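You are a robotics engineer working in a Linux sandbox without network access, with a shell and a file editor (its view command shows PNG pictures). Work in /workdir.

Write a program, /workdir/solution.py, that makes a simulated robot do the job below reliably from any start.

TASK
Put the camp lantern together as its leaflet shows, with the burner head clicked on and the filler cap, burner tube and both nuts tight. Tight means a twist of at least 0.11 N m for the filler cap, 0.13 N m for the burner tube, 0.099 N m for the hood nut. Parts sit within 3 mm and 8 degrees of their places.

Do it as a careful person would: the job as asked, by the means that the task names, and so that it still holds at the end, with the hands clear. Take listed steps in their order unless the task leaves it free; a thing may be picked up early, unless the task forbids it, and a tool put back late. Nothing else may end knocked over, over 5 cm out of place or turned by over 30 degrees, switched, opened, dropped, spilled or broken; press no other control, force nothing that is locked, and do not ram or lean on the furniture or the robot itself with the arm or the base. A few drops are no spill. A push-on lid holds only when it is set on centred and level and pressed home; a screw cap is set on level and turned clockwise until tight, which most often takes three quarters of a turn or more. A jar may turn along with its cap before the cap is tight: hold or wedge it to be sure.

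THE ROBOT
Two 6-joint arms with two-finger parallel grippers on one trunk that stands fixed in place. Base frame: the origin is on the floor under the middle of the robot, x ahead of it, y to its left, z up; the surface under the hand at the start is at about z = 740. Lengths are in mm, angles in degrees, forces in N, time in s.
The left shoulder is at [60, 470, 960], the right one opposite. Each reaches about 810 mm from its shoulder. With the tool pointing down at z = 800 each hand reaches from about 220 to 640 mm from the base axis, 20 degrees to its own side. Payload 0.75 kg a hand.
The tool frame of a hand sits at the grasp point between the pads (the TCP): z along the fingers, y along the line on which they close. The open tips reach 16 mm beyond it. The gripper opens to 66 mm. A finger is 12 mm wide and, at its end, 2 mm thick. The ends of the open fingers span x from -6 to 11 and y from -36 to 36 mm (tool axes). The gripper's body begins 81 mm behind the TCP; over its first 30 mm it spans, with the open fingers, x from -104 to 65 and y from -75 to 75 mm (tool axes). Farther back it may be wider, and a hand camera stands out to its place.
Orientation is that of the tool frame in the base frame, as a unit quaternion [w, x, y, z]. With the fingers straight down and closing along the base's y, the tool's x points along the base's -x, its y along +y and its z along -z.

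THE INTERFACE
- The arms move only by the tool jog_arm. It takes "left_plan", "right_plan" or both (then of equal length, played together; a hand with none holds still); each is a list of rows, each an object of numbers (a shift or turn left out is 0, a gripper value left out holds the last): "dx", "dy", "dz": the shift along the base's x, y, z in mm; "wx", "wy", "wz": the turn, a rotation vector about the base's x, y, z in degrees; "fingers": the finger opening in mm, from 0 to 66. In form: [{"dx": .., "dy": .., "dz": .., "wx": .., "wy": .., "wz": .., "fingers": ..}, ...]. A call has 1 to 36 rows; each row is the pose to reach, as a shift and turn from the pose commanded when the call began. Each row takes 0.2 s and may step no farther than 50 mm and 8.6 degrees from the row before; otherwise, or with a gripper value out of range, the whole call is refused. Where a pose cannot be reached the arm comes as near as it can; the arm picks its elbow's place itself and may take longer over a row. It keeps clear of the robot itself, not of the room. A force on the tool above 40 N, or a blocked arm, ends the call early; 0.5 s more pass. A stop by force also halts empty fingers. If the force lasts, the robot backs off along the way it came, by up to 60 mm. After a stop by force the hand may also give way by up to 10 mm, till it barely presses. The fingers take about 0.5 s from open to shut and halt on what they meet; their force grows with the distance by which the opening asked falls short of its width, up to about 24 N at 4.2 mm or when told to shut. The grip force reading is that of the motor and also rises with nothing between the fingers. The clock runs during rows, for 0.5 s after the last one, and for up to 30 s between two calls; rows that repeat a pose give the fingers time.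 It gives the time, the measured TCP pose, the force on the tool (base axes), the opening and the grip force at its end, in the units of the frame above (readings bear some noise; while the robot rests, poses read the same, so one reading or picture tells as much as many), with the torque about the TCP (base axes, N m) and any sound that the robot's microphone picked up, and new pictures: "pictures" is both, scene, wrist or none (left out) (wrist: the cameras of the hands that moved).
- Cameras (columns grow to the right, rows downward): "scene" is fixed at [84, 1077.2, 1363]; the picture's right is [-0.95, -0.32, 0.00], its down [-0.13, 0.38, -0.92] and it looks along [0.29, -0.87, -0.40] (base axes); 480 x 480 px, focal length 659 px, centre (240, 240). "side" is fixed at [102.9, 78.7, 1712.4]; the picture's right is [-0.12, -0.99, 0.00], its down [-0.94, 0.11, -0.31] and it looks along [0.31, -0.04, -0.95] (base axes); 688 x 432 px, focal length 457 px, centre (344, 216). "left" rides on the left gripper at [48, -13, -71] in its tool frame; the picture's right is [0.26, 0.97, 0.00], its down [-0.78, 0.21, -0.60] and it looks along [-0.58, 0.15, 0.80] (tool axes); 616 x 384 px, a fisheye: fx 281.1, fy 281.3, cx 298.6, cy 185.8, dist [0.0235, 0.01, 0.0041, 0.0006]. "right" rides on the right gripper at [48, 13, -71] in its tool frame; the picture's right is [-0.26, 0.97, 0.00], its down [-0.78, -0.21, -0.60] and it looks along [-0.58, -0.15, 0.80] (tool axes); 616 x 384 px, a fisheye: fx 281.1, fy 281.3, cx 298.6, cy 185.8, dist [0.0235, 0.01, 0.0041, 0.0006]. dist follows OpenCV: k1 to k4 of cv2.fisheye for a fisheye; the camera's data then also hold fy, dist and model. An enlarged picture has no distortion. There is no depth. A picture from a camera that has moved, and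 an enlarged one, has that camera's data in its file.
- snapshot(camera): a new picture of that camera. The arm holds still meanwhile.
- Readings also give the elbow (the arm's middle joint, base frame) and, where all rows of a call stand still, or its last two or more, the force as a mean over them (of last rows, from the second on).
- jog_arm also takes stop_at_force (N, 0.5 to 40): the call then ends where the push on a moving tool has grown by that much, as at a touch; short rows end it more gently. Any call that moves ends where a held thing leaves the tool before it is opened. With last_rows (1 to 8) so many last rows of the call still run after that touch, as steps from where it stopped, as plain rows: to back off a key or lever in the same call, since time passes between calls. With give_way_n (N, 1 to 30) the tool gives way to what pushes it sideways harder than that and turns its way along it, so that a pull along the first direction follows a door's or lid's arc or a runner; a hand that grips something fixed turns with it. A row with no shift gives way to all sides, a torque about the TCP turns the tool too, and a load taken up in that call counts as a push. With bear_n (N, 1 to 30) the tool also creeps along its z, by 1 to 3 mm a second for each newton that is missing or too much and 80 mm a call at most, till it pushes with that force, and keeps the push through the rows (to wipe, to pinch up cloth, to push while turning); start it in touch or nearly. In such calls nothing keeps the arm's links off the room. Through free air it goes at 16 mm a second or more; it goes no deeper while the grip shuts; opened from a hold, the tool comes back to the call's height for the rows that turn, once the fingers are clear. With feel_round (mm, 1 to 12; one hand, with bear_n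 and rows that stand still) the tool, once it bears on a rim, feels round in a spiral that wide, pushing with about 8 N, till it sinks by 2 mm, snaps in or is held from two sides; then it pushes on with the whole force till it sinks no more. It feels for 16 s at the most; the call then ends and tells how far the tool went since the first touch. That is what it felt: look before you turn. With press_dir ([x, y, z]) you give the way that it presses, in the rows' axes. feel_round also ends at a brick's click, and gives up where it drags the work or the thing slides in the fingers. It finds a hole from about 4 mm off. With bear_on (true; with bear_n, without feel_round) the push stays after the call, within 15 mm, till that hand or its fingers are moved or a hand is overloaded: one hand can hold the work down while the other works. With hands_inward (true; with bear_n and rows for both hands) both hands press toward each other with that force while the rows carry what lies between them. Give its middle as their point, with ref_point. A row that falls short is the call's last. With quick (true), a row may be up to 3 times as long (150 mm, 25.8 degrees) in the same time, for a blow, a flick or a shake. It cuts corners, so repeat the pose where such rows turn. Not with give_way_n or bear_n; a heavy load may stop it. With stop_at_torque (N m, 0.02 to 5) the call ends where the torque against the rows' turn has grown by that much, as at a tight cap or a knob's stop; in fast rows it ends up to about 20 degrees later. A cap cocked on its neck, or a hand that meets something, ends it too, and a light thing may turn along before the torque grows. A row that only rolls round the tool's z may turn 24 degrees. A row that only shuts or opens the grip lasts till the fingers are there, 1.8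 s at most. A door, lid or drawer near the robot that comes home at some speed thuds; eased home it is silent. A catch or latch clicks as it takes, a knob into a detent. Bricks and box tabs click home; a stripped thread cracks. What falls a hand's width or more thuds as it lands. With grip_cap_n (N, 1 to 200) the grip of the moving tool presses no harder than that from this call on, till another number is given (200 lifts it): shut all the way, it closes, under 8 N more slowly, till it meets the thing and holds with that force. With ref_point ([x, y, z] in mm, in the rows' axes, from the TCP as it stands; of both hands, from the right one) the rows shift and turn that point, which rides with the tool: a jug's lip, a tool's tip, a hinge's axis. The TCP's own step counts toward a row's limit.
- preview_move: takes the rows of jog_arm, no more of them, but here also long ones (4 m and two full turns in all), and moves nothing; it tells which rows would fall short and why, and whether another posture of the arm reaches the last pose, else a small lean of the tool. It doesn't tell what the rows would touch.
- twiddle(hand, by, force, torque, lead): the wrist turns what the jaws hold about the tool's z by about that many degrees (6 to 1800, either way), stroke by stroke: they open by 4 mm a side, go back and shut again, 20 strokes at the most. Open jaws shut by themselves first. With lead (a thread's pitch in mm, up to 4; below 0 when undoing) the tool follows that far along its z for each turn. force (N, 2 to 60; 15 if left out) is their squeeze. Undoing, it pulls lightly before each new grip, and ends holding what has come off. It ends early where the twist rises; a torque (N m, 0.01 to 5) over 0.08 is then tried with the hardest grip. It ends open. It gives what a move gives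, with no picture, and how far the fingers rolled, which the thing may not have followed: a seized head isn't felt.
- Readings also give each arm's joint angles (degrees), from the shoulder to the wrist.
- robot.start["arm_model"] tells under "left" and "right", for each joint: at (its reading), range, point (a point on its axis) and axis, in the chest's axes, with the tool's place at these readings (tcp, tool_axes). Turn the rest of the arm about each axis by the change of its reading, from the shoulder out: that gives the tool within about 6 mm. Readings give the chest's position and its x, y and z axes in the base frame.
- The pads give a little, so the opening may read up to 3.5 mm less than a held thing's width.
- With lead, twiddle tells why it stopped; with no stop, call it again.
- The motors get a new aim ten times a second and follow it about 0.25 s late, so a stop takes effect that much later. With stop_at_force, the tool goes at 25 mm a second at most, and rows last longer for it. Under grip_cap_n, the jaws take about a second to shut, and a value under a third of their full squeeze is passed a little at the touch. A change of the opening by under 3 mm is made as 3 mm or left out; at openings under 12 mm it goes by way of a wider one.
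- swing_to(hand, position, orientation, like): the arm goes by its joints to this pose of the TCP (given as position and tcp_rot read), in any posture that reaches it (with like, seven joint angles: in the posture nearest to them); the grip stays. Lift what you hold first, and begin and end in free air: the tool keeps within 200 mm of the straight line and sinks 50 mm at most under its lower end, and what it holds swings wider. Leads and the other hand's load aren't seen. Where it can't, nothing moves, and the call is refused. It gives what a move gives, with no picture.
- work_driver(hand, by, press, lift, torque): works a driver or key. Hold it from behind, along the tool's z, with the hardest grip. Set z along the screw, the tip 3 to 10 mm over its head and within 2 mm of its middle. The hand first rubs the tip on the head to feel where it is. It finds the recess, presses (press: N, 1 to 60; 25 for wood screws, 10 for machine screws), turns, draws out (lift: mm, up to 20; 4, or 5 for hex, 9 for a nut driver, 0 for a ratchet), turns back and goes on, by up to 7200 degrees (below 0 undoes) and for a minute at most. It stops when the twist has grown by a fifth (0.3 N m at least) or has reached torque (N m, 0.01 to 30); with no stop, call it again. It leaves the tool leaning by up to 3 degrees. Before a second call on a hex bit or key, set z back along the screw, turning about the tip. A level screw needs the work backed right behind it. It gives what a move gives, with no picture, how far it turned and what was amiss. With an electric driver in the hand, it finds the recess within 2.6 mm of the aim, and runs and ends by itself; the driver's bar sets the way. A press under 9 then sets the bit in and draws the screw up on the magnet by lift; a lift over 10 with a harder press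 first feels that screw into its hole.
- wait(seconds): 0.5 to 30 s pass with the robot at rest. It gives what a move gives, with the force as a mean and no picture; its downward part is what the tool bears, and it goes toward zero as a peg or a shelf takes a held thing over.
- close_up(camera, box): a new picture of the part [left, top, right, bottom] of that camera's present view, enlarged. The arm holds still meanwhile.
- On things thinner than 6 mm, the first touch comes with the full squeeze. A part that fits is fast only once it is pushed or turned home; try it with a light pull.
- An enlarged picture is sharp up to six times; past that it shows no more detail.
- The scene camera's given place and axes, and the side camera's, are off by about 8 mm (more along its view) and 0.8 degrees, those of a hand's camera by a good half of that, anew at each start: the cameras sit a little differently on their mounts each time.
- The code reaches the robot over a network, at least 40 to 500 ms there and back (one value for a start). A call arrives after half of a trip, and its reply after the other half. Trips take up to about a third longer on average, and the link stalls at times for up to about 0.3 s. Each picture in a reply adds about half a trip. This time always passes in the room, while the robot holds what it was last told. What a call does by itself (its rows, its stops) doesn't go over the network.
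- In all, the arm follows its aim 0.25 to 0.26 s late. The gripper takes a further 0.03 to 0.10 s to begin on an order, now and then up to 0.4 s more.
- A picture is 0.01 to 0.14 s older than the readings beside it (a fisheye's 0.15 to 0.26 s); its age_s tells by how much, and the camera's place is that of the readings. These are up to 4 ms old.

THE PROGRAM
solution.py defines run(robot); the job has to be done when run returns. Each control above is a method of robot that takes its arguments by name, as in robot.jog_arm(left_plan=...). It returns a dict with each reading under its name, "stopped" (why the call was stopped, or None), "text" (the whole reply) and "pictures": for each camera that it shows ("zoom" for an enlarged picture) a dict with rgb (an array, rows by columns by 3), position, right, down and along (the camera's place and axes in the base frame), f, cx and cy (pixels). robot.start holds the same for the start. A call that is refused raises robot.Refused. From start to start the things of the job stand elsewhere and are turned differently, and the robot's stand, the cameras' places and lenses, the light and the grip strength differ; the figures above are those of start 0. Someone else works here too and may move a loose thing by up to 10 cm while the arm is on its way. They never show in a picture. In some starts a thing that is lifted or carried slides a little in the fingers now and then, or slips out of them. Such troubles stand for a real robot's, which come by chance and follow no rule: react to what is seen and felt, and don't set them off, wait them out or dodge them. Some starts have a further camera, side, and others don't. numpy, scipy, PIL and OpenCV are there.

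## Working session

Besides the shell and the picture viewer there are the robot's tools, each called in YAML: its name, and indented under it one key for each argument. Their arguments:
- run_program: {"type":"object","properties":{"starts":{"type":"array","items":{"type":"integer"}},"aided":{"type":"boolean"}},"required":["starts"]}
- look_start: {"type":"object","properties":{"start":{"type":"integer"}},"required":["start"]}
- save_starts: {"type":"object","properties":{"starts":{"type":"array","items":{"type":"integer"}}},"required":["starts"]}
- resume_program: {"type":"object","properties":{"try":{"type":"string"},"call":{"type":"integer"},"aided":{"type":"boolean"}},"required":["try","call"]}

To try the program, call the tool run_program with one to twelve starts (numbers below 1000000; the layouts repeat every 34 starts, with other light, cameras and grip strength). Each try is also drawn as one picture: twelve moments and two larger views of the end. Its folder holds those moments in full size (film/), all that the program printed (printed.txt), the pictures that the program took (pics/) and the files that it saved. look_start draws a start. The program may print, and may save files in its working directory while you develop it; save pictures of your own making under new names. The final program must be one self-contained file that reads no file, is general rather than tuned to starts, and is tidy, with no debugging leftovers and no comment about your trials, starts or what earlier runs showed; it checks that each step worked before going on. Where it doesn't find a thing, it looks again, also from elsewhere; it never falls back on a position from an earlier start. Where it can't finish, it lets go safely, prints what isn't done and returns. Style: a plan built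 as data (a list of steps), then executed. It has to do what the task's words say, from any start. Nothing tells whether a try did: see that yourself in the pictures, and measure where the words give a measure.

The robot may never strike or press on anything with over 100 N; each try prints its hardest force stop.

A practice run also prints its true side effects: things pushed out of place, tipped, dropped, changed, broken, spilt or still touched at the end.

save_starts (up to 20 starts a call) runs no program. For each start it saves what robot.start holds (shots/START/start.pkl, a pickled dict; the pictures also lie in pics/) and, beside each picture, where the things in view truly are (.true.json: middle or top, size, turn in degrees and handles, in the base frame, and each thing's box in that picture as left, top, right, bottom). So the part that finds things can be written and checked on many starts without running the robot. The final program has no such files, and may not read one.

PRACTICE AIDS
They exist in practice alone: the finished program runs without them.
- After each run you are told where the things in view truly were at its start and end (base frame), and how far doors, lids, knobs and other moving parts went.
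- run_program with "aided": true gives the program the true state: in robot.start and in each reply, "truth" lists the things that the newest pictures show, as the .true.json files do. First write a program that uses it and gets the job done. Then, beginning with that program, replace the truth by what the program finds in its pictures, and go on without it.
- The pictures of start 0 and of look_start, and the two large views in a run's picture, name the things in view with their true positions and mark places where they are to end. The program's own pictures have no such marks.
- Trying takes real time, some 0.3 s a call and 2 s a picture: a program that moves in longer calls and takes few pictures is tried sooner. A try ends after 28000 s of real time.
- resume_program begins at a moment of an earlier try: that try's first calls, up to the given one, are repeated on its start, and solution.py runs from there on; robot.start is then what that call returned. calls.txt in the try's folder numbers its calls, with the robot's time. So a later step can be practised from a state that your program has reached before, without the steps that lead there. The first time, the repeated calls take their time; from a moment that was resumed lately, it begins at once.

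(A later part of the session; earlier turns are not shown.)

```bash
cd /workdir; cat src/e_hand.py src/f_search.py src/g_scene.py
```

```text
# --------------------------------------------------------------- the hands

TIPS = (0, 0, 14)


def both_fingers(points, gap):
    return [(np.array(points, float) + (0, gap / 2, 0)) * (1, side, 1) for side in (1, -1)]


def finger_lines(gap):
    front, back, notch = (8.1, -0.12, 16.2), (-1.9, -0.12, 16.2), (1.85, 1.67, -1.5)
    ends = [(front, back), (back, (-15.8, 3.76, -22.2)), (front, (13.6, 2.75, -12.2)),
            ((8.1, 1.7, 16.2), (13.6, 14.4, -12.2)), (notch, (4.9, 3.25, -17.2)),
            (notch, (-5.65, 3.76, -22.2))]
    return [Lines(e) for e in both_fingers(ends, gap)]


def finger_bodies(gap):
    corners = (box((8.6, -2.4), (-0.5, 2.3), (16.7,)) + box((21, -26), (6, 24), (-40,))
               + box((29, -29), (6, 26), (-52,)) + box((29, -29), (6, 26), (-62,)))
    return [Hull(c, plain=True) for c in both_fingers(corners, gap)]


class Hand(Arm):
    """An arm with its fingers and its camera.  The offsets of its joints are learnt
    from things that are known to stand upright at a known height."""

    def __init__(self, robot, side):
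        super().__init__(robot, side)
        self.lens = robot.start["pictures"][side]
        self.camera = inv(self.links.pose(self.q)) @ camera_pose(self.lens)
        self.sign = 1 if side == "left" else -1
        self.mount, self.measured = np.eye(4), False
        self.holds, self.held, self.origin, self.resting = None, None, None, False
        back = np.linalg.inv(self.links.rates(self.q, self.tool[:3, 3]))
        self.vague = back @ spread(4, 4, 4, 2, 2, 2) @ back.T + 0.1 * np.eye(6)
        self.doubt, self.learnt_at = self.vague, self.q

    def load(self):
        return [Placed(shape_of(self.holds), self.tool @ self.held)] if self.holds else []

    def picture(self, data):
        at = self.links.pose(self.q) @ self.camera
        at[:3, :3] = camera_pose(data)[:3, :3]
        picture = Picture(data, self.tool @ self.mount @ inv(self.links.pose(self.q)) @ at,
                          [Placed(finger_bodies(self.gap), self.tool)])
        picture.tool = self.tool
        return picture

    def snapshot(self):
        self.read(self.robot.wait(seconds=0.5))
        return self.picture(self.robot.snapshot(camera=self.side)["pictures"][self.side])

    def zoom(self, points):
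        """An enlarged picture round these points."""
        self.read(self.robot.wait(seconds=0.5))
        view = Picture(self.lens, self.tool @ self.mount @ self.camera)
        pixels = view.project(points).clip(0, view.size)
        least = max(90, view.size[0] * view.scale(np.mean(points, 0)) / 8)
        size = min(max(np.ptp(pixels, axis=0).max(), least), view.size[1] - 2)
        corner = ((pixels.min(0) + pixels.max(0) - size) / 2).clip(0, view.size - size - 1)
        frame = [int(v) for v in (*corner, *(corner.astype(int) + size))]
        return self.picture(self.robot.close_up(camera=self.side, box=frame)["pictures"]["zoom"])

    def grip(self, gap, **options):
        self.send([self.slack()] * 2, gap, **options)

    def find_fingers(self):
        """Measures where the fingers truly lie in the camera's view, half shut and open."""
        found = []
        for gap in (30, 66):
            self.grip(gap)
            lines = finger_lines(self.gap)
            ends = np.vstack([line.ends for line in lines]).reshape(-1, 3)
            view = self.zoom(apply(self.tool, np.vstack([ends + 8, ends - 8])))
            view.screens, tool = [], view.tool
            best = fit(view, lines, tool, spread(4, 4, 4, 0.1, 0.1, 0.1), 12)
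            found.append(change(np.eye(4), inv(best.at) @ tool))
            if best.share < 0.5:
                return
        if norm(found[0] - found[1]) < 3:
            self.mount, self.measured = changed(self.mount, np.mean(found, 0)), True

    def measure(self, view, solids, guess, search, others, pivot, yaws):
        """Fits a thing that stands upright; a round one is given no yaws."""
        travel = min(norm((self.q - self.learnt_at)[:5]) / 150, 0.4)
        self.doubt, self.learnt_at = self.doubt + self.vague * (travel ** 2 + 0.001), self.q
        J = self.links.rates(self.q + self.offsets, apply(guess, pivot))
        doubt = J @ self.doubt @ J.T + spread(60, 60, 0.2, 0.1, 0.1, 300 if len(yaws) else 0.1)
        found = fit(view, solids, guess, doubt, search, others, pivot, yaws)
        found.gain = -self.doubt @ J.T @ np.linalg.inv(doubt)
        found.step, found.gained = change(guess, found.at, pivot), doubt - found.doubt
        found.pivot, found.guess = pivot, guess
        return found

    def learn(self, found):
        """Takes a measurement into the joints' offsets; gives the thing's pose."""
        before = self.tool
        self.offsets = self.offsets + found.gain @ found.step
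        self.doubt = self.doubt - found.gain @ found.gained @ found.gain.T
        return settled(self.tool @ inv(before) @ found.at, found.guess, found.pivot)


# ------------------------------------------------------ searching the table

# Tints against the table's (log brightness, red to green, blue to green), and their range.
GREEN = (-0.7, -0.67, 0.02), (0.4, 0.15, 0.15)
GREY = (-0.15, -0.15, 0.3), (0.4, 0.09, 0.1)
BLACK = (-0.7, -0.2, 0.42), (0.5, 0.1, 0.14)
BRASS = (-0.3, 0.1, -0.85), (0.9, 0.2, 0.35)
WHITE = (0.35, -0.17, 0.33), (0.3, 0.09, 0.1)
SHADE = (-0.9, -0.03, 0.06), (0.3, 0.1, 0.15)
HAZE = (0.08, -0.14, 0.22), (0.25, 0.08, 0.08)

# The height and radius of each thing's patch as seen from above, and its tint.
LOOKS = {"tank": (45, 54, GREEN), "hood": (3, 47, GREEN), "frame": (4, 42, GREY),
         "collar": (24, 25, SHADE), "mantle": (15, 12, WHITE), "globe": (34, 30, HAZE),
         "cap": (11, 12, BRASS), "tube": (12, 9, BRASS), "head": (7, 12, BLACK),
         "plunger": (44, 9, BLACK), "nut": (16, 8, GREY)}


class Chart:
    """A wide picture laid out on a level plane."""

    CELL = 2.5
    XY = np.stack(np.meshgrid(np.arange(170, 820, CELL), np.arange(-460, 480, CELL)), -1)

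    def __init__(self, view, height):
        points = np.dstack([self.XY, np.full(self.XY.shape[:2], height)])
        pixels = view.project(points)
        self.seen = view.holds(pixels) & (norm((pixels - view.centre) / view.f) < 1.08)
        for screen in view.screens:
            self.seen[self.seen] = ~screen.hides(points[self.seen], view.eye)
        logs = view.colours(pixels, np.log(view.rgb.astype(np.float32) + 6))
        r, g, b = np.moveaxis(logs, -1, 0)
        self.tints = np.dstack([(r + g + b) / 3, r - g, b - g])
        self.wood = self.seen & (r - b > 0.3) & (r - g > 0.05) & (g > 3.8)
        self.tints -= np.median(self.tints[self.wood], 0) if self.wood.any() else 0

    def mean(self, values, inner, outer):
        n = int(outer / self.CELL) + 1
        far = np.hypot(*np.mgrid[-n:n + 1, -n:n + 1]) * self.CELL
        ring = ((far >= inner) & (far < outer)).astype(np.float32)
        return cv2.filter2D((values * self.seen).astype(np.float32), -1, ring / ring.sum(),
                            borderType=cv2.BORDER_CONSTANT)

    def patches(self, radius, colour):
        """How much each place looks like a round patch of this colour on wood."""
        like = np.exp(-0.5 * (((self.tints - colour[0]) / colour[1]) ** 2).sum(-1))
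        ring = radius + 6, 1.3 * radius + 14
        bare = self.mean(self.wood * (1 - like), *ring) / (self.mean(1, *ring) + 0.1)
        return self.mean(like, 0, radius) * bare


def candidates(view, name, taken=(), count=3):
    """The likeliest poses of a thing in a wide picture, away from the taken circles."""
    def patches(kind, foot):
        height, radius, colour = LOOKS[kind]
        return Chart(view, TABLE + foot + height).patches(radius, colour)

    if name == "block":
        parts = [(patches(kind_of(part), at[2]), at) for part, at in ON_BLOCK.items()]
        yaws, radius = np.arange(-180, 180, 5), 65
        scores = [np.mean([np.roll(score, np.rint(-spin("z", yaw) @ at / Chart.CELL)[:2].astype(int),
                                   (1, 0)) for score, at in parts], 0) for yaw in yaws]
    else:
        yaws, radius, scores = [0], LOOKS[kind_of(name)][1], [patches(kind_of(name), 0)]
    score, best, found = np.max(scores, 0), np.argmax(scores, 0), []
    for centre, size in taken:
        score[norm(Chart.XY - centre[:2]) < size + radius - 14] = 0
    while len(found) < count and score.max() > 0.1:
        k = np.unravel_index(score.argmax(), score.shape)
        found.append(upright((*Chart.XY[k], TABLE), yaws[best[k]]))
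        score[norm(Chart.XY - Chart.XY[k]) < radius + 10] = 0
    return found


# ------------------------------------------------------- room for the hands

SWINGS = {"tank": 180, "block": 10, "frame": 90, "hood": 90}     # of the things that aren't round
LEANS = np.array([0, 10, 20, 30, 35, 40, 45, 50, 55])


@lru_cache(None)
def bulk(side, gap):
    """The hand as convex solids: two finger tips, two fingers, and its body."""
    middle = box((11.5, -9), (1, 10), (0,))
    tips = box((8.3, -2.1), (0, 2), (16.3,)) + middle
    rest = middle + box((21, -24), (6, 25), (-40,)) + box((29, -29), (6, 28), (-55, -81))
    y = -13 if side == "left" else 13
    body = [box((-32, 32), (-75, 75), (-81, -111)), box((-104, -32), (-32, 32), (-85, -140)),
            box((40, 66), (y - 14, y + 14), (-66, -111)), box((-45, 45), (-45, 45), (-111, -230))]
    return [Hull(c, plain=True) for c in both_fingers(tips, gap) + both_fingers(rest, gap) + body]


def gap_to(hull, points):
    return (points @ hull.planes[:, :3].T + hull.planes[:, 3]).max(1).min(initial=99)


class Scene:
    """Where the things stand, and which of them are on the tank."""

    def __init__(self):
        self.loose, self.built, self.back = {}, {}, np.inf
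        self.pegged = {name: pose(at) for name, at in ON_BLOCK.items()}

    def on(self, base, name):
        return np.eye(4) if name == base else {**self.built, **self.pegged}[name]

    def at(self, name):
        base = "tank" if name in self.built else "block" if name in self.pegged else name
        return self.loose[base] @ self.on(base, name)

    def seat(self, name):
        """The place on the tank where a part belongs."""
        part = PARTS[name]
        return (flat(self.built["frame"], 0) if part.framed else np.eye(4)) @ pose(part.seat)

    def put(self, name, at):
        if name in self.built:
            self.built[name] = inv(self.loose["tank"]) @ at
        elif name in self.pegged:
            self.pegged[name] = inv(self.loose["block"]) @ at
        else:
            self.loose[name] = at

    def remove(self, name):
        for places in self.loose, self.built, self.pegged:
            places.pop(name, None)

    def names(self, *without):
        pegged = self.pegged if "block" in self.loose else ()
        return [name for name in [*self.loose, *self.built, *pegged] if name not in without]

    def placed(self, name):
        return Placed(shape_of(name), self.at(name))

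    def points(self, *without):
        return np.vstack([apply(self.at(name), skin_of(name)) for name in self.names(*without)])

    def clearance(self, side, tool, gap, points, load=None):
        """How far the hand and its load keep from the points, the table and the back."""
        near = apply(inv(tool), points[norm(points - apply(tool, (0, 0, -70))) < 190])
        hulls, least = bulk(side, round(gap)) + ([load] if load else []), 40.0
        for k, hull in enumerate(hulls):
            x, _, z = apply(tool, hull.corners).T
            gap = min(gap_to(hull, near), z.min() - TABLE, (self.back + 0.5 * (z - TABLE) - x).min())
            least = min(least, gap + (9 if k < 2 else 0))
        return least


def grip_pose(name, heading, lean):
    """The tool's pose in a part's own frame."""
    tool = pointing((0, 0, 0), heading, lean)
    tool[:3, 3] = -apply(tool, (3.1 * lean / 50, 0, 16.2 - 3 * lean / 50))
    tool[2, 3] += PARTS[name].tips - apply(tool, (8.1, 0, 16.2))[2]
    return tool


def opening(name, by=16):
    return min(PARTS[name].width + by, 66)


def hover_of(name):
    """The height on the tank from which a part comes straight down onto its seat."""
    return max(PARTS[name].gates[0], 92 * (PARTS[name].seat[1] == 0)) + 22


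def headings(name, step):
    across = PARTS[name].across
    return np.arange(0, 360, step) if across is None else np.r_[across, np.add(across, 180)]


def merit(scene, hand, tools, gap, points, own=None):
    """How well a hand fits at all of these poses; below 0 it does not."""
    angles = [hand.angles(tool) for tool in tools]
    room = min(hand.links.room(q) for q in angles)
    if room < 0:
        return room - 50
    clear = min(scene.clearance(hand.side, tool, gap, points) for tool in tools)
    if own is not None:
        clear = min(clear, *(gap_to(hull, own) + 4 for hull in bulk(hand.side, round(gap))[2:]))
    if clear < 3:
        return clear - 3
    return 10 + min(clear, 16) + 0.6 * min(room, 16) - abs(angles[0][3]) / 20 - abs(angles[0][5]) / 90


def ways_to_take(scene, hand, name):
    """(merit, heading, lean) of every grip that the hand can take on a part."""
    at, points = scene.at(name), scene.points(name)
    for lean in LEANS[LEANS <= PARTS[name].lean]:
        for heading in headings(name, 10 if lean < 35 else 5):
            grip = grip_pose(name, heading, lean)
            tools = [at @ grip @ pose((0, 0, -back)) for back in (0, 20, 40)]
            tools.append(pose((0, 0, 35 if name in scene.pegged else 5)) @ at @ grip)
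            value = merit(scene, hand, tools, opening(name), points, apply(inv(grip), skin_of(name)))
            if value > 0:
                yield value - 0.12 * lean, heading, lean


def ways_to_seat(scene, hand, name, grip):
    """(merit, pose on the tank) for the ways in which a part in this grip can be set on."""
    part, tank, points = PARTS[name], scene.at("tank"), scene.points(name)
    rises = np.linspace(0, hover_of(name) - part.seat[2], 3)
    yaws = (0, 180) if part.keyed else range(0, 360, 10)
    for yaw in np.array([-90, 90]) - yaw_of(grip) if part.thread else yaws:
        seat = scene.seat(name) @ pose(turn=(0, 0, yaw))
        tools = [pose((0, 0, z)) @ tank @ seat @ grip for z in rises]
        value = merit(scene, hand, tools, opening(name, 8), points)
        if part.thread:
            value -= 2 * max(abs(hand.angles(tools[0])[5]) + part.thread.stroke - 160, 0)
        yield value, seat


def best_grip(scene, hands, name):
    """The hand, and its grip, that can both take a part and set it on; else None."""
    best, part = (0, None), PARTS[name]
    for hand in hands:
        known = {}
        for value, heading, lean in ways_to_take(scene, hand, name):
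            key, grip = (lean, heading * part.keyed), grip_pose(name, heading, lean)
            if key not in known:
                known[key] = max(v for v, _ in ways_to_seat(scene, hand, name, grip))
            if known[key] > 0 and value + known[key] > best[0]:
                best = value + known[key], (hand, grip)
    return best[1]


# -------------------------------------------------------- a way for the tank

FRONT, LEFT = 225.0, 315.0      # nothing is put nearer to the robot, or farther left


class Floor:
    """A grid over the part of the table where the things lie."""

    def __init__(self):
        self.xy = np.stack(np.meshgrid(np.arange(250, 700, 5.0), np.arange(-290, 320, 5.0)), -1)

    def distance(self, points, shift=(0, 0)):
        """From each cell to the nearest of these points."""
        return cKDTree(points[:, :2]).query(self.xy + shift)[0] if len(points) else self.xy[..., 0]

    def tank_room(self, points, yaws):
        knobs = [self.distance(points, spin("z", yaw)[:2, 0] * -63) - 14 for yaw in yaws]
        return np.min([self.distance(points) - 59, *knobs], 0)

    def ways(self, start, toll):
        """The cost of the cheapest way to each cell, and the cell before it on that way."""
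        index = np.arange(toll.size).reshape(toll.shape)[2:-2, 2:-2].ravel()
        steps = [(a, b) for a in range(-2, 3) for b in range(-2, 3) if np.gcd(a, b) == 1]
        ends = np.concatenate([index + a * toll.shape[1] + b for a, b in steps])
        begins = np.tile(index, len(steps))
        length = np.repeat([5 * np.hypot(*step) for step in steps], len(index))
        graph = coo_matrix((length * (toll.flat[begins] + toll.flat[ends]) / 2, (begins, ends)),
                           (toll.size,) * 2)
        return csgraph.dijkstra(graph, indices=norm(self.xy - start).argmin(),
                                return_predecessors=True)


def tank_way(scene, left, right):
    """The way along which to slide the tank, its yaw at the end, and the parts in that way."""
    floor, tank, plans = Floor(), scene.at("tank"), []
    movable = scene.names("tank", "block", *ON_BLOCK)
    for yaw in (-20.0, -55.0):
        yaws = np.linspace(yaw_of(tank), yaw, 3)
        points = scene.points("tank", *movable)
        fixed, last = floor.tank_room(points, yaws[:2]), floor.tank_room(points, yaws)
        rooms = {n: floor.tank_room(apply(scene.at(n), skin_of(n)), yaws) for n in movable}
        toll = 0.3 + np.maximum(18 - fixed, 0) ** 2 / 100 + 100 * (fixed < 0)
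        toll += sum(np.clip(16 - room, 0, 10) / 12 for room in rooms.values())
        cost, before = floor.ways(tank[:2, 3], toll)
        port = spin("z", yaw)[:2, 1] * PORT
        far = np.max([norm(floor.xy + s * port - left.links.shoulder[:2]) for s in (-1, 1)], 0)
        other = norm(floor.xy - right.links.shoulder[:2])
        cost = (cost.reshape(toll.shape) + 2 * abs(yaw - yaw_of(tank))
                + 2 * np.maximum(far - 520, 0) + 40 * np.maximum(far - 555, 0)
                + 2 * np.clip(other - 570, 0, 150) + 20 * np.maximum(15 - last, 0)
                + 1000 * ((floor.xy[..., 0] < FRONT + 60) | (floor.xy[..., 1] > LEFT - 60))
                + sum(4 * np.clip(35 - room, 0, 25) for room in rooms.values())
                + sum(4 * np.maximum(125 - norm(floor.xy - scene.at(n)[:2, 3]), 0)
                      for n in ("tube", "head", "nut 1", "nut 2")))
        cells = [cost.argmin()]
        while before[cells[-1]] >= 0:
            cells.append(before[cells[-1]])
        blocking = [n for n, room in rooms.items() if room.flat[cells[0]] < 15
                    or room.flat[cells].min() < min(7, room.flat[cells[-1]] - 3)]
        plans.append((cost.min(), floor.xy.reshape(-1, 2)[cells[::-1]], yaw, blocking))
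    return min(plans, key=lambda plan: plan[0])[1:]


def free_spots(scene, hands, name, way=()):
    """Places near these hands where a part can be put aside, the best first."""
    floor, radius = Floor(), norm(skin_of(name)[:, :2]).max()
    room = floor.distance(scene.points(name)) - radius
    if len(way):
        room = np.minimum(room, floor.distance(np.array(way)) - radius - 72)
    worth = 3 * np.minimum(room, 60) - 0.1 * norm(floor.xy - scene.at(name)[:2, 3])
    for hand in hands:
        worth -= np.maximum(abs(norm(floor.xy - hand.links.shoulder[:2]) - 430) - 40, 0)
    worth[(room < 15) | (floor.xy[..., 0] < FRONT + radius + 10)
          | (floor.xy[..., 1] > LEFT - radius)] = -np.inf
    for _ in range(8):
        k = np.unravel_index(worth.argmax(), worth.shape)
        if np.isfinite(worth[k]):
            yield np.array([*floor.xy[k], TABLE])
        worth[norm(floor.xy - floor.xy[k]) < 35] = -np.inf


def ways_to_move(scene, hand, name, spots):
    """(grip, new pose) for carrying a part to each of the spots that the hand can serve."""
    takes = sorted(ways_to_take(scene, hand, name), reverse=True)
    takes = list({(lean, heading * (name in SWINGS)): (value, heading, lean)
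                  for value, heading, lean in takes[::-1]}.values())
    points = scene.points(name)
    for spot in spots:
        ways = []
        for value, heading, lean in sorted(takes, reverse=True)[:8]:
            grip = grip_pose(name, heading, lean)
            for at in (upright(spot, yaw) for yaw in range(0, 360, 20)):
                tools = [pose((0, 0, z)) @ at @ grip for z in (0, 35)]
                fits = merit(scene, hand, tools, opening(name), points)
                ways += [(value + fits, grip, at)] if fits > 14 else []
        if ways:
            yield max(ways, key=lambda way: way[0])[1:]
```

```bash
cd /workdir; cat src/h_job.py
```

```text
# ----------------------------------------------------- looking and carrying

# Poses of the left hand from which the table is searched; the right one mirrors them.
LOOKOUTS = [((370, 190, 980), -5, 22), ((350, 170, 1000), 0, -12), ((390, 40, 960), -25, 22),
            ((450, 250, 960), -10, 15), ((300, 260, 960), -35, 0), ((470, 100, 960), -10, 25)]
REST = ((270, 380, 1010), -10, 0)


def mirrored(hand, point, heading, lean):
    side = 1 if hand.side == "left" else -1
    return pointing(np.multiply(point, (1, side, 1)), side * heading, lean)


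def yaws_of(name, swing):
    """The turns through which a thing is sought; the hood's small holes need fine ones."""
    if name not in SWINGS:
        return ()
    swing = min(swing, SWINGS[name])
    return np.arange(-90, 90, 3) if name == "hood" else np.arange(-swing, swing + 1, 10)


class Bench:
    """The two hands at the table: what they see, and how they fetch things."""

    def __init__(self, robot):
        self.robot, self.scene = robot, Scene()
        self.left, self.right = self.hands = [Hand(robot, side) for side in ("left", "right")]

    def group(self, name):
        """A thing and the parts that ride on it."""
        scene = self.scene
        riders = {"tank": scene.built, "block": scene.pegged}.get(name, ())
        return [name, *riders]

    def close_view(self, hand, name, points, margin):
        view = hand.zoom(np.vstack([points + s * margin * a for s in (-1, 1) for a in np.eye(3)[:2]]))
        return view.by_blueness() if name == "globe" else view

    def look(self, hand, name, search=12.0, guess=None, swing=0, unsure=None):
        """Measures a standing thing in an enlarged picture; tells whether it is there."""
        scene, names = self.scene, self.group(name)
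        at = scene.at(name) if guess is None else guess
        solids = [Placed(shape_of(n), scene.on(name, n), lines=n == name or n not in ("globe", unsure))
                  for n in names]
        others = [scene.placed(n) for n in scene.names(*names)] + hand.load()
        view = self.close_view(hand, name, apply(at, Placed(solids).skin()[::3]), search + 3)
        found = hand.measure(view, solids, at, search, others, middle_of(name), yaws_of(name, swing))
        self.note(name, view, solids, others, found)
        faint = name == "globe" or name in scene.pegged or len(names) > 4 and name == "tank"
        enough = 0.4 if faint else 0.5 if guess is None else 0.6
        if found.share < enough or found.count < 40:
            return False
        scene.put(name, hand.learn(found))
        return True

    def note(self, *a):
        pass

    def search(self, hand, view, names):
        """Looks for these things in a wide picture; gives those that it did not find."""
        scene, missing = self.scene, []
        for name in names:
            taken = [(scene.at(n)[:3, 3], 65 if n == "block" else LOOKS[kind_of(n)][1])
                     for n in scene.names(*self.group(name))]
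            for guess in candidates(view, name, taken):
                points = apply(guess, skin_of(name)[::5])
                if view.shows(points) > 0.75 and self.look(hand, name, 25, guess, swing=180):
                    break
            else:
                missing.append(name)
        return missing

    def find(self, names, hands=None):
        """Searches the table from one place after the other."""
        for lookout in LOOKOUTS:
            for hand in hands or self.hands:
                if names:
                    self.travel(hand, mirrored(hand, *lookout))
                    if not hand.measured:
                        hand.find_fingers()
                    names = self.search(hand, hand.snapshot(), names)
        if names:
            raise Trouble("cannot find the " + ", ".join(names))

    def travel(self, hand, target):
        """Takes a hand to a pose, with the other one out of its way."""
        for other in self.hands:
            if other is not hand:
                self.rest(other)
        hand.resting = False
        self.fly(hand, target)

    def rest(self, hand):
        if not hand.resting:
            self.fly(hand, mirrored(hand, *REST))
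            hand.resting = True

    def fly(self, hand, target):
        """Takes a hand up, over what is in its way, and down to a pose."""
        here, scene = hand.tool, self.scene
        points = scene.points() if scene.names() else np.zeros((0, 3))
        load = Hull(apply(hand.held, skin_of(hand.holds)), True) if hand.holds else None

        def clear(q):
            return scene.clearance(hand.side, hand.links.pose(q + hand.offsets), hand.gap, points, load)

        def column(tool, top):
            return [hand.raised(tool, z)
                    for z in np.linspace(tool[2, 3], top, int(max(top - tool[2, 3], 0) / 22) + 2)]

        ways = []
        for top in min(here[2, 3], target[2, 3]) + np.arange(0, 260, 20):
            up, down = column(here, top), column(target, top)[::-1]
            count = int(max(norm(change(hand.links.pose(up[-1]), hand.links.pose(down[0]))[:3]) / 25,
                            abs(up[-1] - down[0]).max() / 6.5)) + 2
            over = list(np.linspace(up[-1], down[0], count))
            least = min(map(clear, over))
            ways.append((min(least, 22) - top / 1000, up + over[1:-1] + down))
            if least > 22 or least > min(map(clear, (hand.q, down[-1]))) - 1.5 and count < 4:
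                break
        hand.follow(max(ways, key=lambda way: way[0])[1])

    def survey(self):
        self.find(["tank", "block", "hood", "frame", "collar", "mantle", "globe"])
        self.scene.back = self.scene.points()[:, 0].max() + 15

    def see_again(self, hand, name, search):
        """Measures a thing that is about to be taken."""
        scene = self.scene
        if name in scene.built:
            return self.see_again(hand, "tank", search)
        if name in scene.pegged and self.look(hand, "block", search):
            search = 5
        before = scene.at(name)
        if not (self.look(hand, name, search, swing=10) or self.look(hand, name, 30, swing=60)):
            raise Lost(name)
        if name not in SWINGS:
            scene.put(name, upright(scene.at(name)[:3, 3], yaw_of(before)))

    def reach_for(self, hand, name, grip):
        """Brings the open fingers round a thing, by sight."""
        scene = self.scene
        hand.grip(opening(name))
        hover = grip @ pose((0, 0, -38))
        above = pose((0, 0, max(TABLE + 135 - apply(scene.at(name) @ hover, TIPS)[2], 0)))
        self.travel(hand, hand.links.pose(hand.raised(above @ scene.at(name) @ hover, 0)
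                                          + hand.offsets))
        self.see_again(hand, name, 20)
        self.travel(hand, scene.at(name) @ hover)
        for _ in range(3):
            self.see_again(hand, name, 8)
            shift, turn = hand.error(scene.at(name) @ hover)
            if norm(shift) < 7 and norm(turn) < 3:
                break
            hand.line(scene.at(name) @ hover)
        target = scene.at(name) @ grip
        hand.line(target @ pose((0, 0, -18)), 8)
        hand.alight(target, TIPS, 0.9)

    def close_on(self, hand, name):
        part = PARTS[name]
        hand.grip(0, grip_cap_n=part.squeeze)
        if abs(hand.gap - part.width) > 4:
            raise Trouble(f"the fingers closed to {hand.gap:.0f} mm on the {name}")

    def take(self, hand, name, grip):
        scene, part = self.scene, PARTS[name]
        self.reach_for(hand, name, grip)
        self.close_on(hand, name)
        held = inv(hand.tool) @ scene.at(name)
        held[1, 3] -= apply(held, (0, 0, part.tips))[1]
        hand.holds, hand.held, hand.origin = name, held, scene.at(name)
        scene.remove(name)
        self.lift(hand, 46 if name == "plunger" else 24, 6)
        self.see_load(hand)

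    def lift(self, hand, height, pace):
        tool = hand.tool
        hand.follow([hand.raised(tool, tool[2, 3] + z)
                     for z in np.linspace(0, height, int(height / pace) + 2)[1:]])

    def see_load(self, hand):
        """Measures how the part lies in the fingers."""
        name, part = hand.holds, PARTS[hand.holds]
        view = self.close_view(hand, name, apply(hand.tool @ hand.held, skin_of(name)), 8)
        axes, fits = np.kron(np.eye(2), view.tool[:3, :3]), []
        for doubt, search in ((spread(1.2, 0.4, 1.2, 1.5, 2, 3 if part.keyed else 1), 4),
                              (spread(4, 0.5, 4, 2, 10, 4 if part.keyed else 1), 10)):
            fits.append(fit(view, shape_of(name), view.tool @ hand.held, axes @ doubt @ axes.T,
                            search, (), (0, 0, part.tips)))
        found = fits[1] if fits[1].share > fits[0].share + 0.03 else fits[0]
        self.note("held " + name, view, shape_of(name), [], found)
        if found.share < 0.4:
            raise Trouble(f"cannot see the {name} in the fingers")
        hand.held = inv(view.tool) @ found.at

    def height(self, hand):
        """Of the held part's foot over the table."""
        return (hand.tool @ hand.held)[2, 3] - TABLE

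    def lower(self, hand, place, height):
        """One step of the held part's foot toward a point; gives the height that it is at."""
        hand.steer(hand.held[:3, 3], np.array([*place, TABLE + height]))
        return self.height(hand)

    def sink(self, hand, place, until):
        """Lowers the held part's foot to a height; tells whether nothing stood in the way."""
        goal = height = self.height(hand)
        while height > until and height - goal < 4.8:
            goal = min(goal, height + 1) - 1.3
            height = self.lower(hand, place, goal)
        return height <= until

    def put_down(self, hand, at):
        """Stands the held part on the table."""
        name = hand.holds
        self.travel(hand, pose((0, 0, 30)) @ at @ inv(hand.held))
        self.see_load(hand)
        hand.line(pose((0, 0, 8)) @ at @ inv(hand.held), 5)
        self.sink(hand, at[:2, 3], at[2, 3] - TABLE - 10)
        self.scene.put(name, flat(hand.tool @ hand.held, at[2, 3]))
        self.let_go(hand, name)
        self.see_again(hand, name, 8)

    def move(self, name, hand, grip, at):
        self.take(hand, name, grip)
        self.put_down(hand, at)

    def put_aside(self, name, way):
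        """Takes a part out of the tank's way."""
        scene = self.scene
        for hand in sorted(self.hands, key=lambda h: norm(h.links.shoulder - scene.at(name)[:3, 3])):
            for grip, at in ways_to_move(scene, hand, name, free_spots(scene, [hand], name, way)):
                return self.move(name, hand, grip, at)
        raise Trouble(f"no room to put the {name} aside")

    def bring_near(self, name):
        """Moves a part to where a hand can take it in a grip that also sets it on."""
        scene = self.scene
        trial = copy.deepcopy(scene)
        trial.remove(name)
        for hand in sorted(self.hands, key=lambda h: norm(h.links.shoulder - scene.at(name)[:3, 3])):
            for grip, at in ways_to_move(scene, hand, name, free_spots(scene, {hand, self.left}, name)):
                trial.put(name, at)
                if best_grip(trial, self.hands, name):
                    return self.move(name, hand, grip, at)
        raise Trouble(f"no hand can bring the {name} near")

    def slide_tank(self):
        """Slides the tank by its post to where the hands can work on it from above."""
        scene = self.scene
        way, yaw, blocking = tank_way(scene, *self.hands)
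        for name in blocking:
            self.put_aside(name, way)
        for _ in range(10):
            at = scene.at("tank")
            way = way[norm(way - at[:2, 3]).argmin():]
            if norm(way[-1] - at[:2, 3]) < 9 and abs(wrap(yaw - yaw_of(at))) < 10:
                return
            self.slide(way, yaw)
        raise Trouble("the tank does not slide to its place")

    def slide(self, way, yaw):
        """One pull, as far along the way as one grip allows."""
        scene, best = self.scene, (-1, None)
        at, points = scene.at("tank"), scene.points("tank")
        length = np.r_[0, np.cumsum(norm(np.diff(way, axis=0)))]
        stops = np.linspace(0, length[-1], int(length[-1] / 20) + 3)
        for hand in self.hands:
            for value, heading, lean in ways_to_take(scene, hand, "tank"):
                grip = grip_pose("tank", heading, lean)
                tools = [upright([*(np.interp(s, length, c) for c in way.T), TABLE],
                                 yaw_of(at) + t * wrap(yaw - yaw_of(at))) @ grip
                         for s, t in zip(stops, np.linspace(0, 1, len(stops)))]
                fits = np.cumprod([merit(scene, hand, [tool], 16, points) > 17 for tool in tools])
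                value += 30 * fits.mean()
                if fits.sum() > 1 and value > best[0]:
                    best = value, (hand, grip, tools[1:min(fits.sum(), 9)])
        if best[1] is None:
            raise Trouble("no hand can slide the tank")
        hand, grip, tools = best[1]
        self.reach_for(hand, "tank", grip)
        self.close_on(hand, "tank")
        hand.follow([hand.angles(tool) for tool in tools], loaded=True)
        scene.put("tank", flat(hand.tool @ inv(grip)))
        self.let_go(hand, "tank")
        if not self.look(hand, "tank", 15, swing=20):
            self.find(["tank"], [hand])

    def let_go(self, hand, name, by=16):
        hand.grip(opening(name, by))
        hand.holds = None
        self.lift(hand, 40, 8)
```

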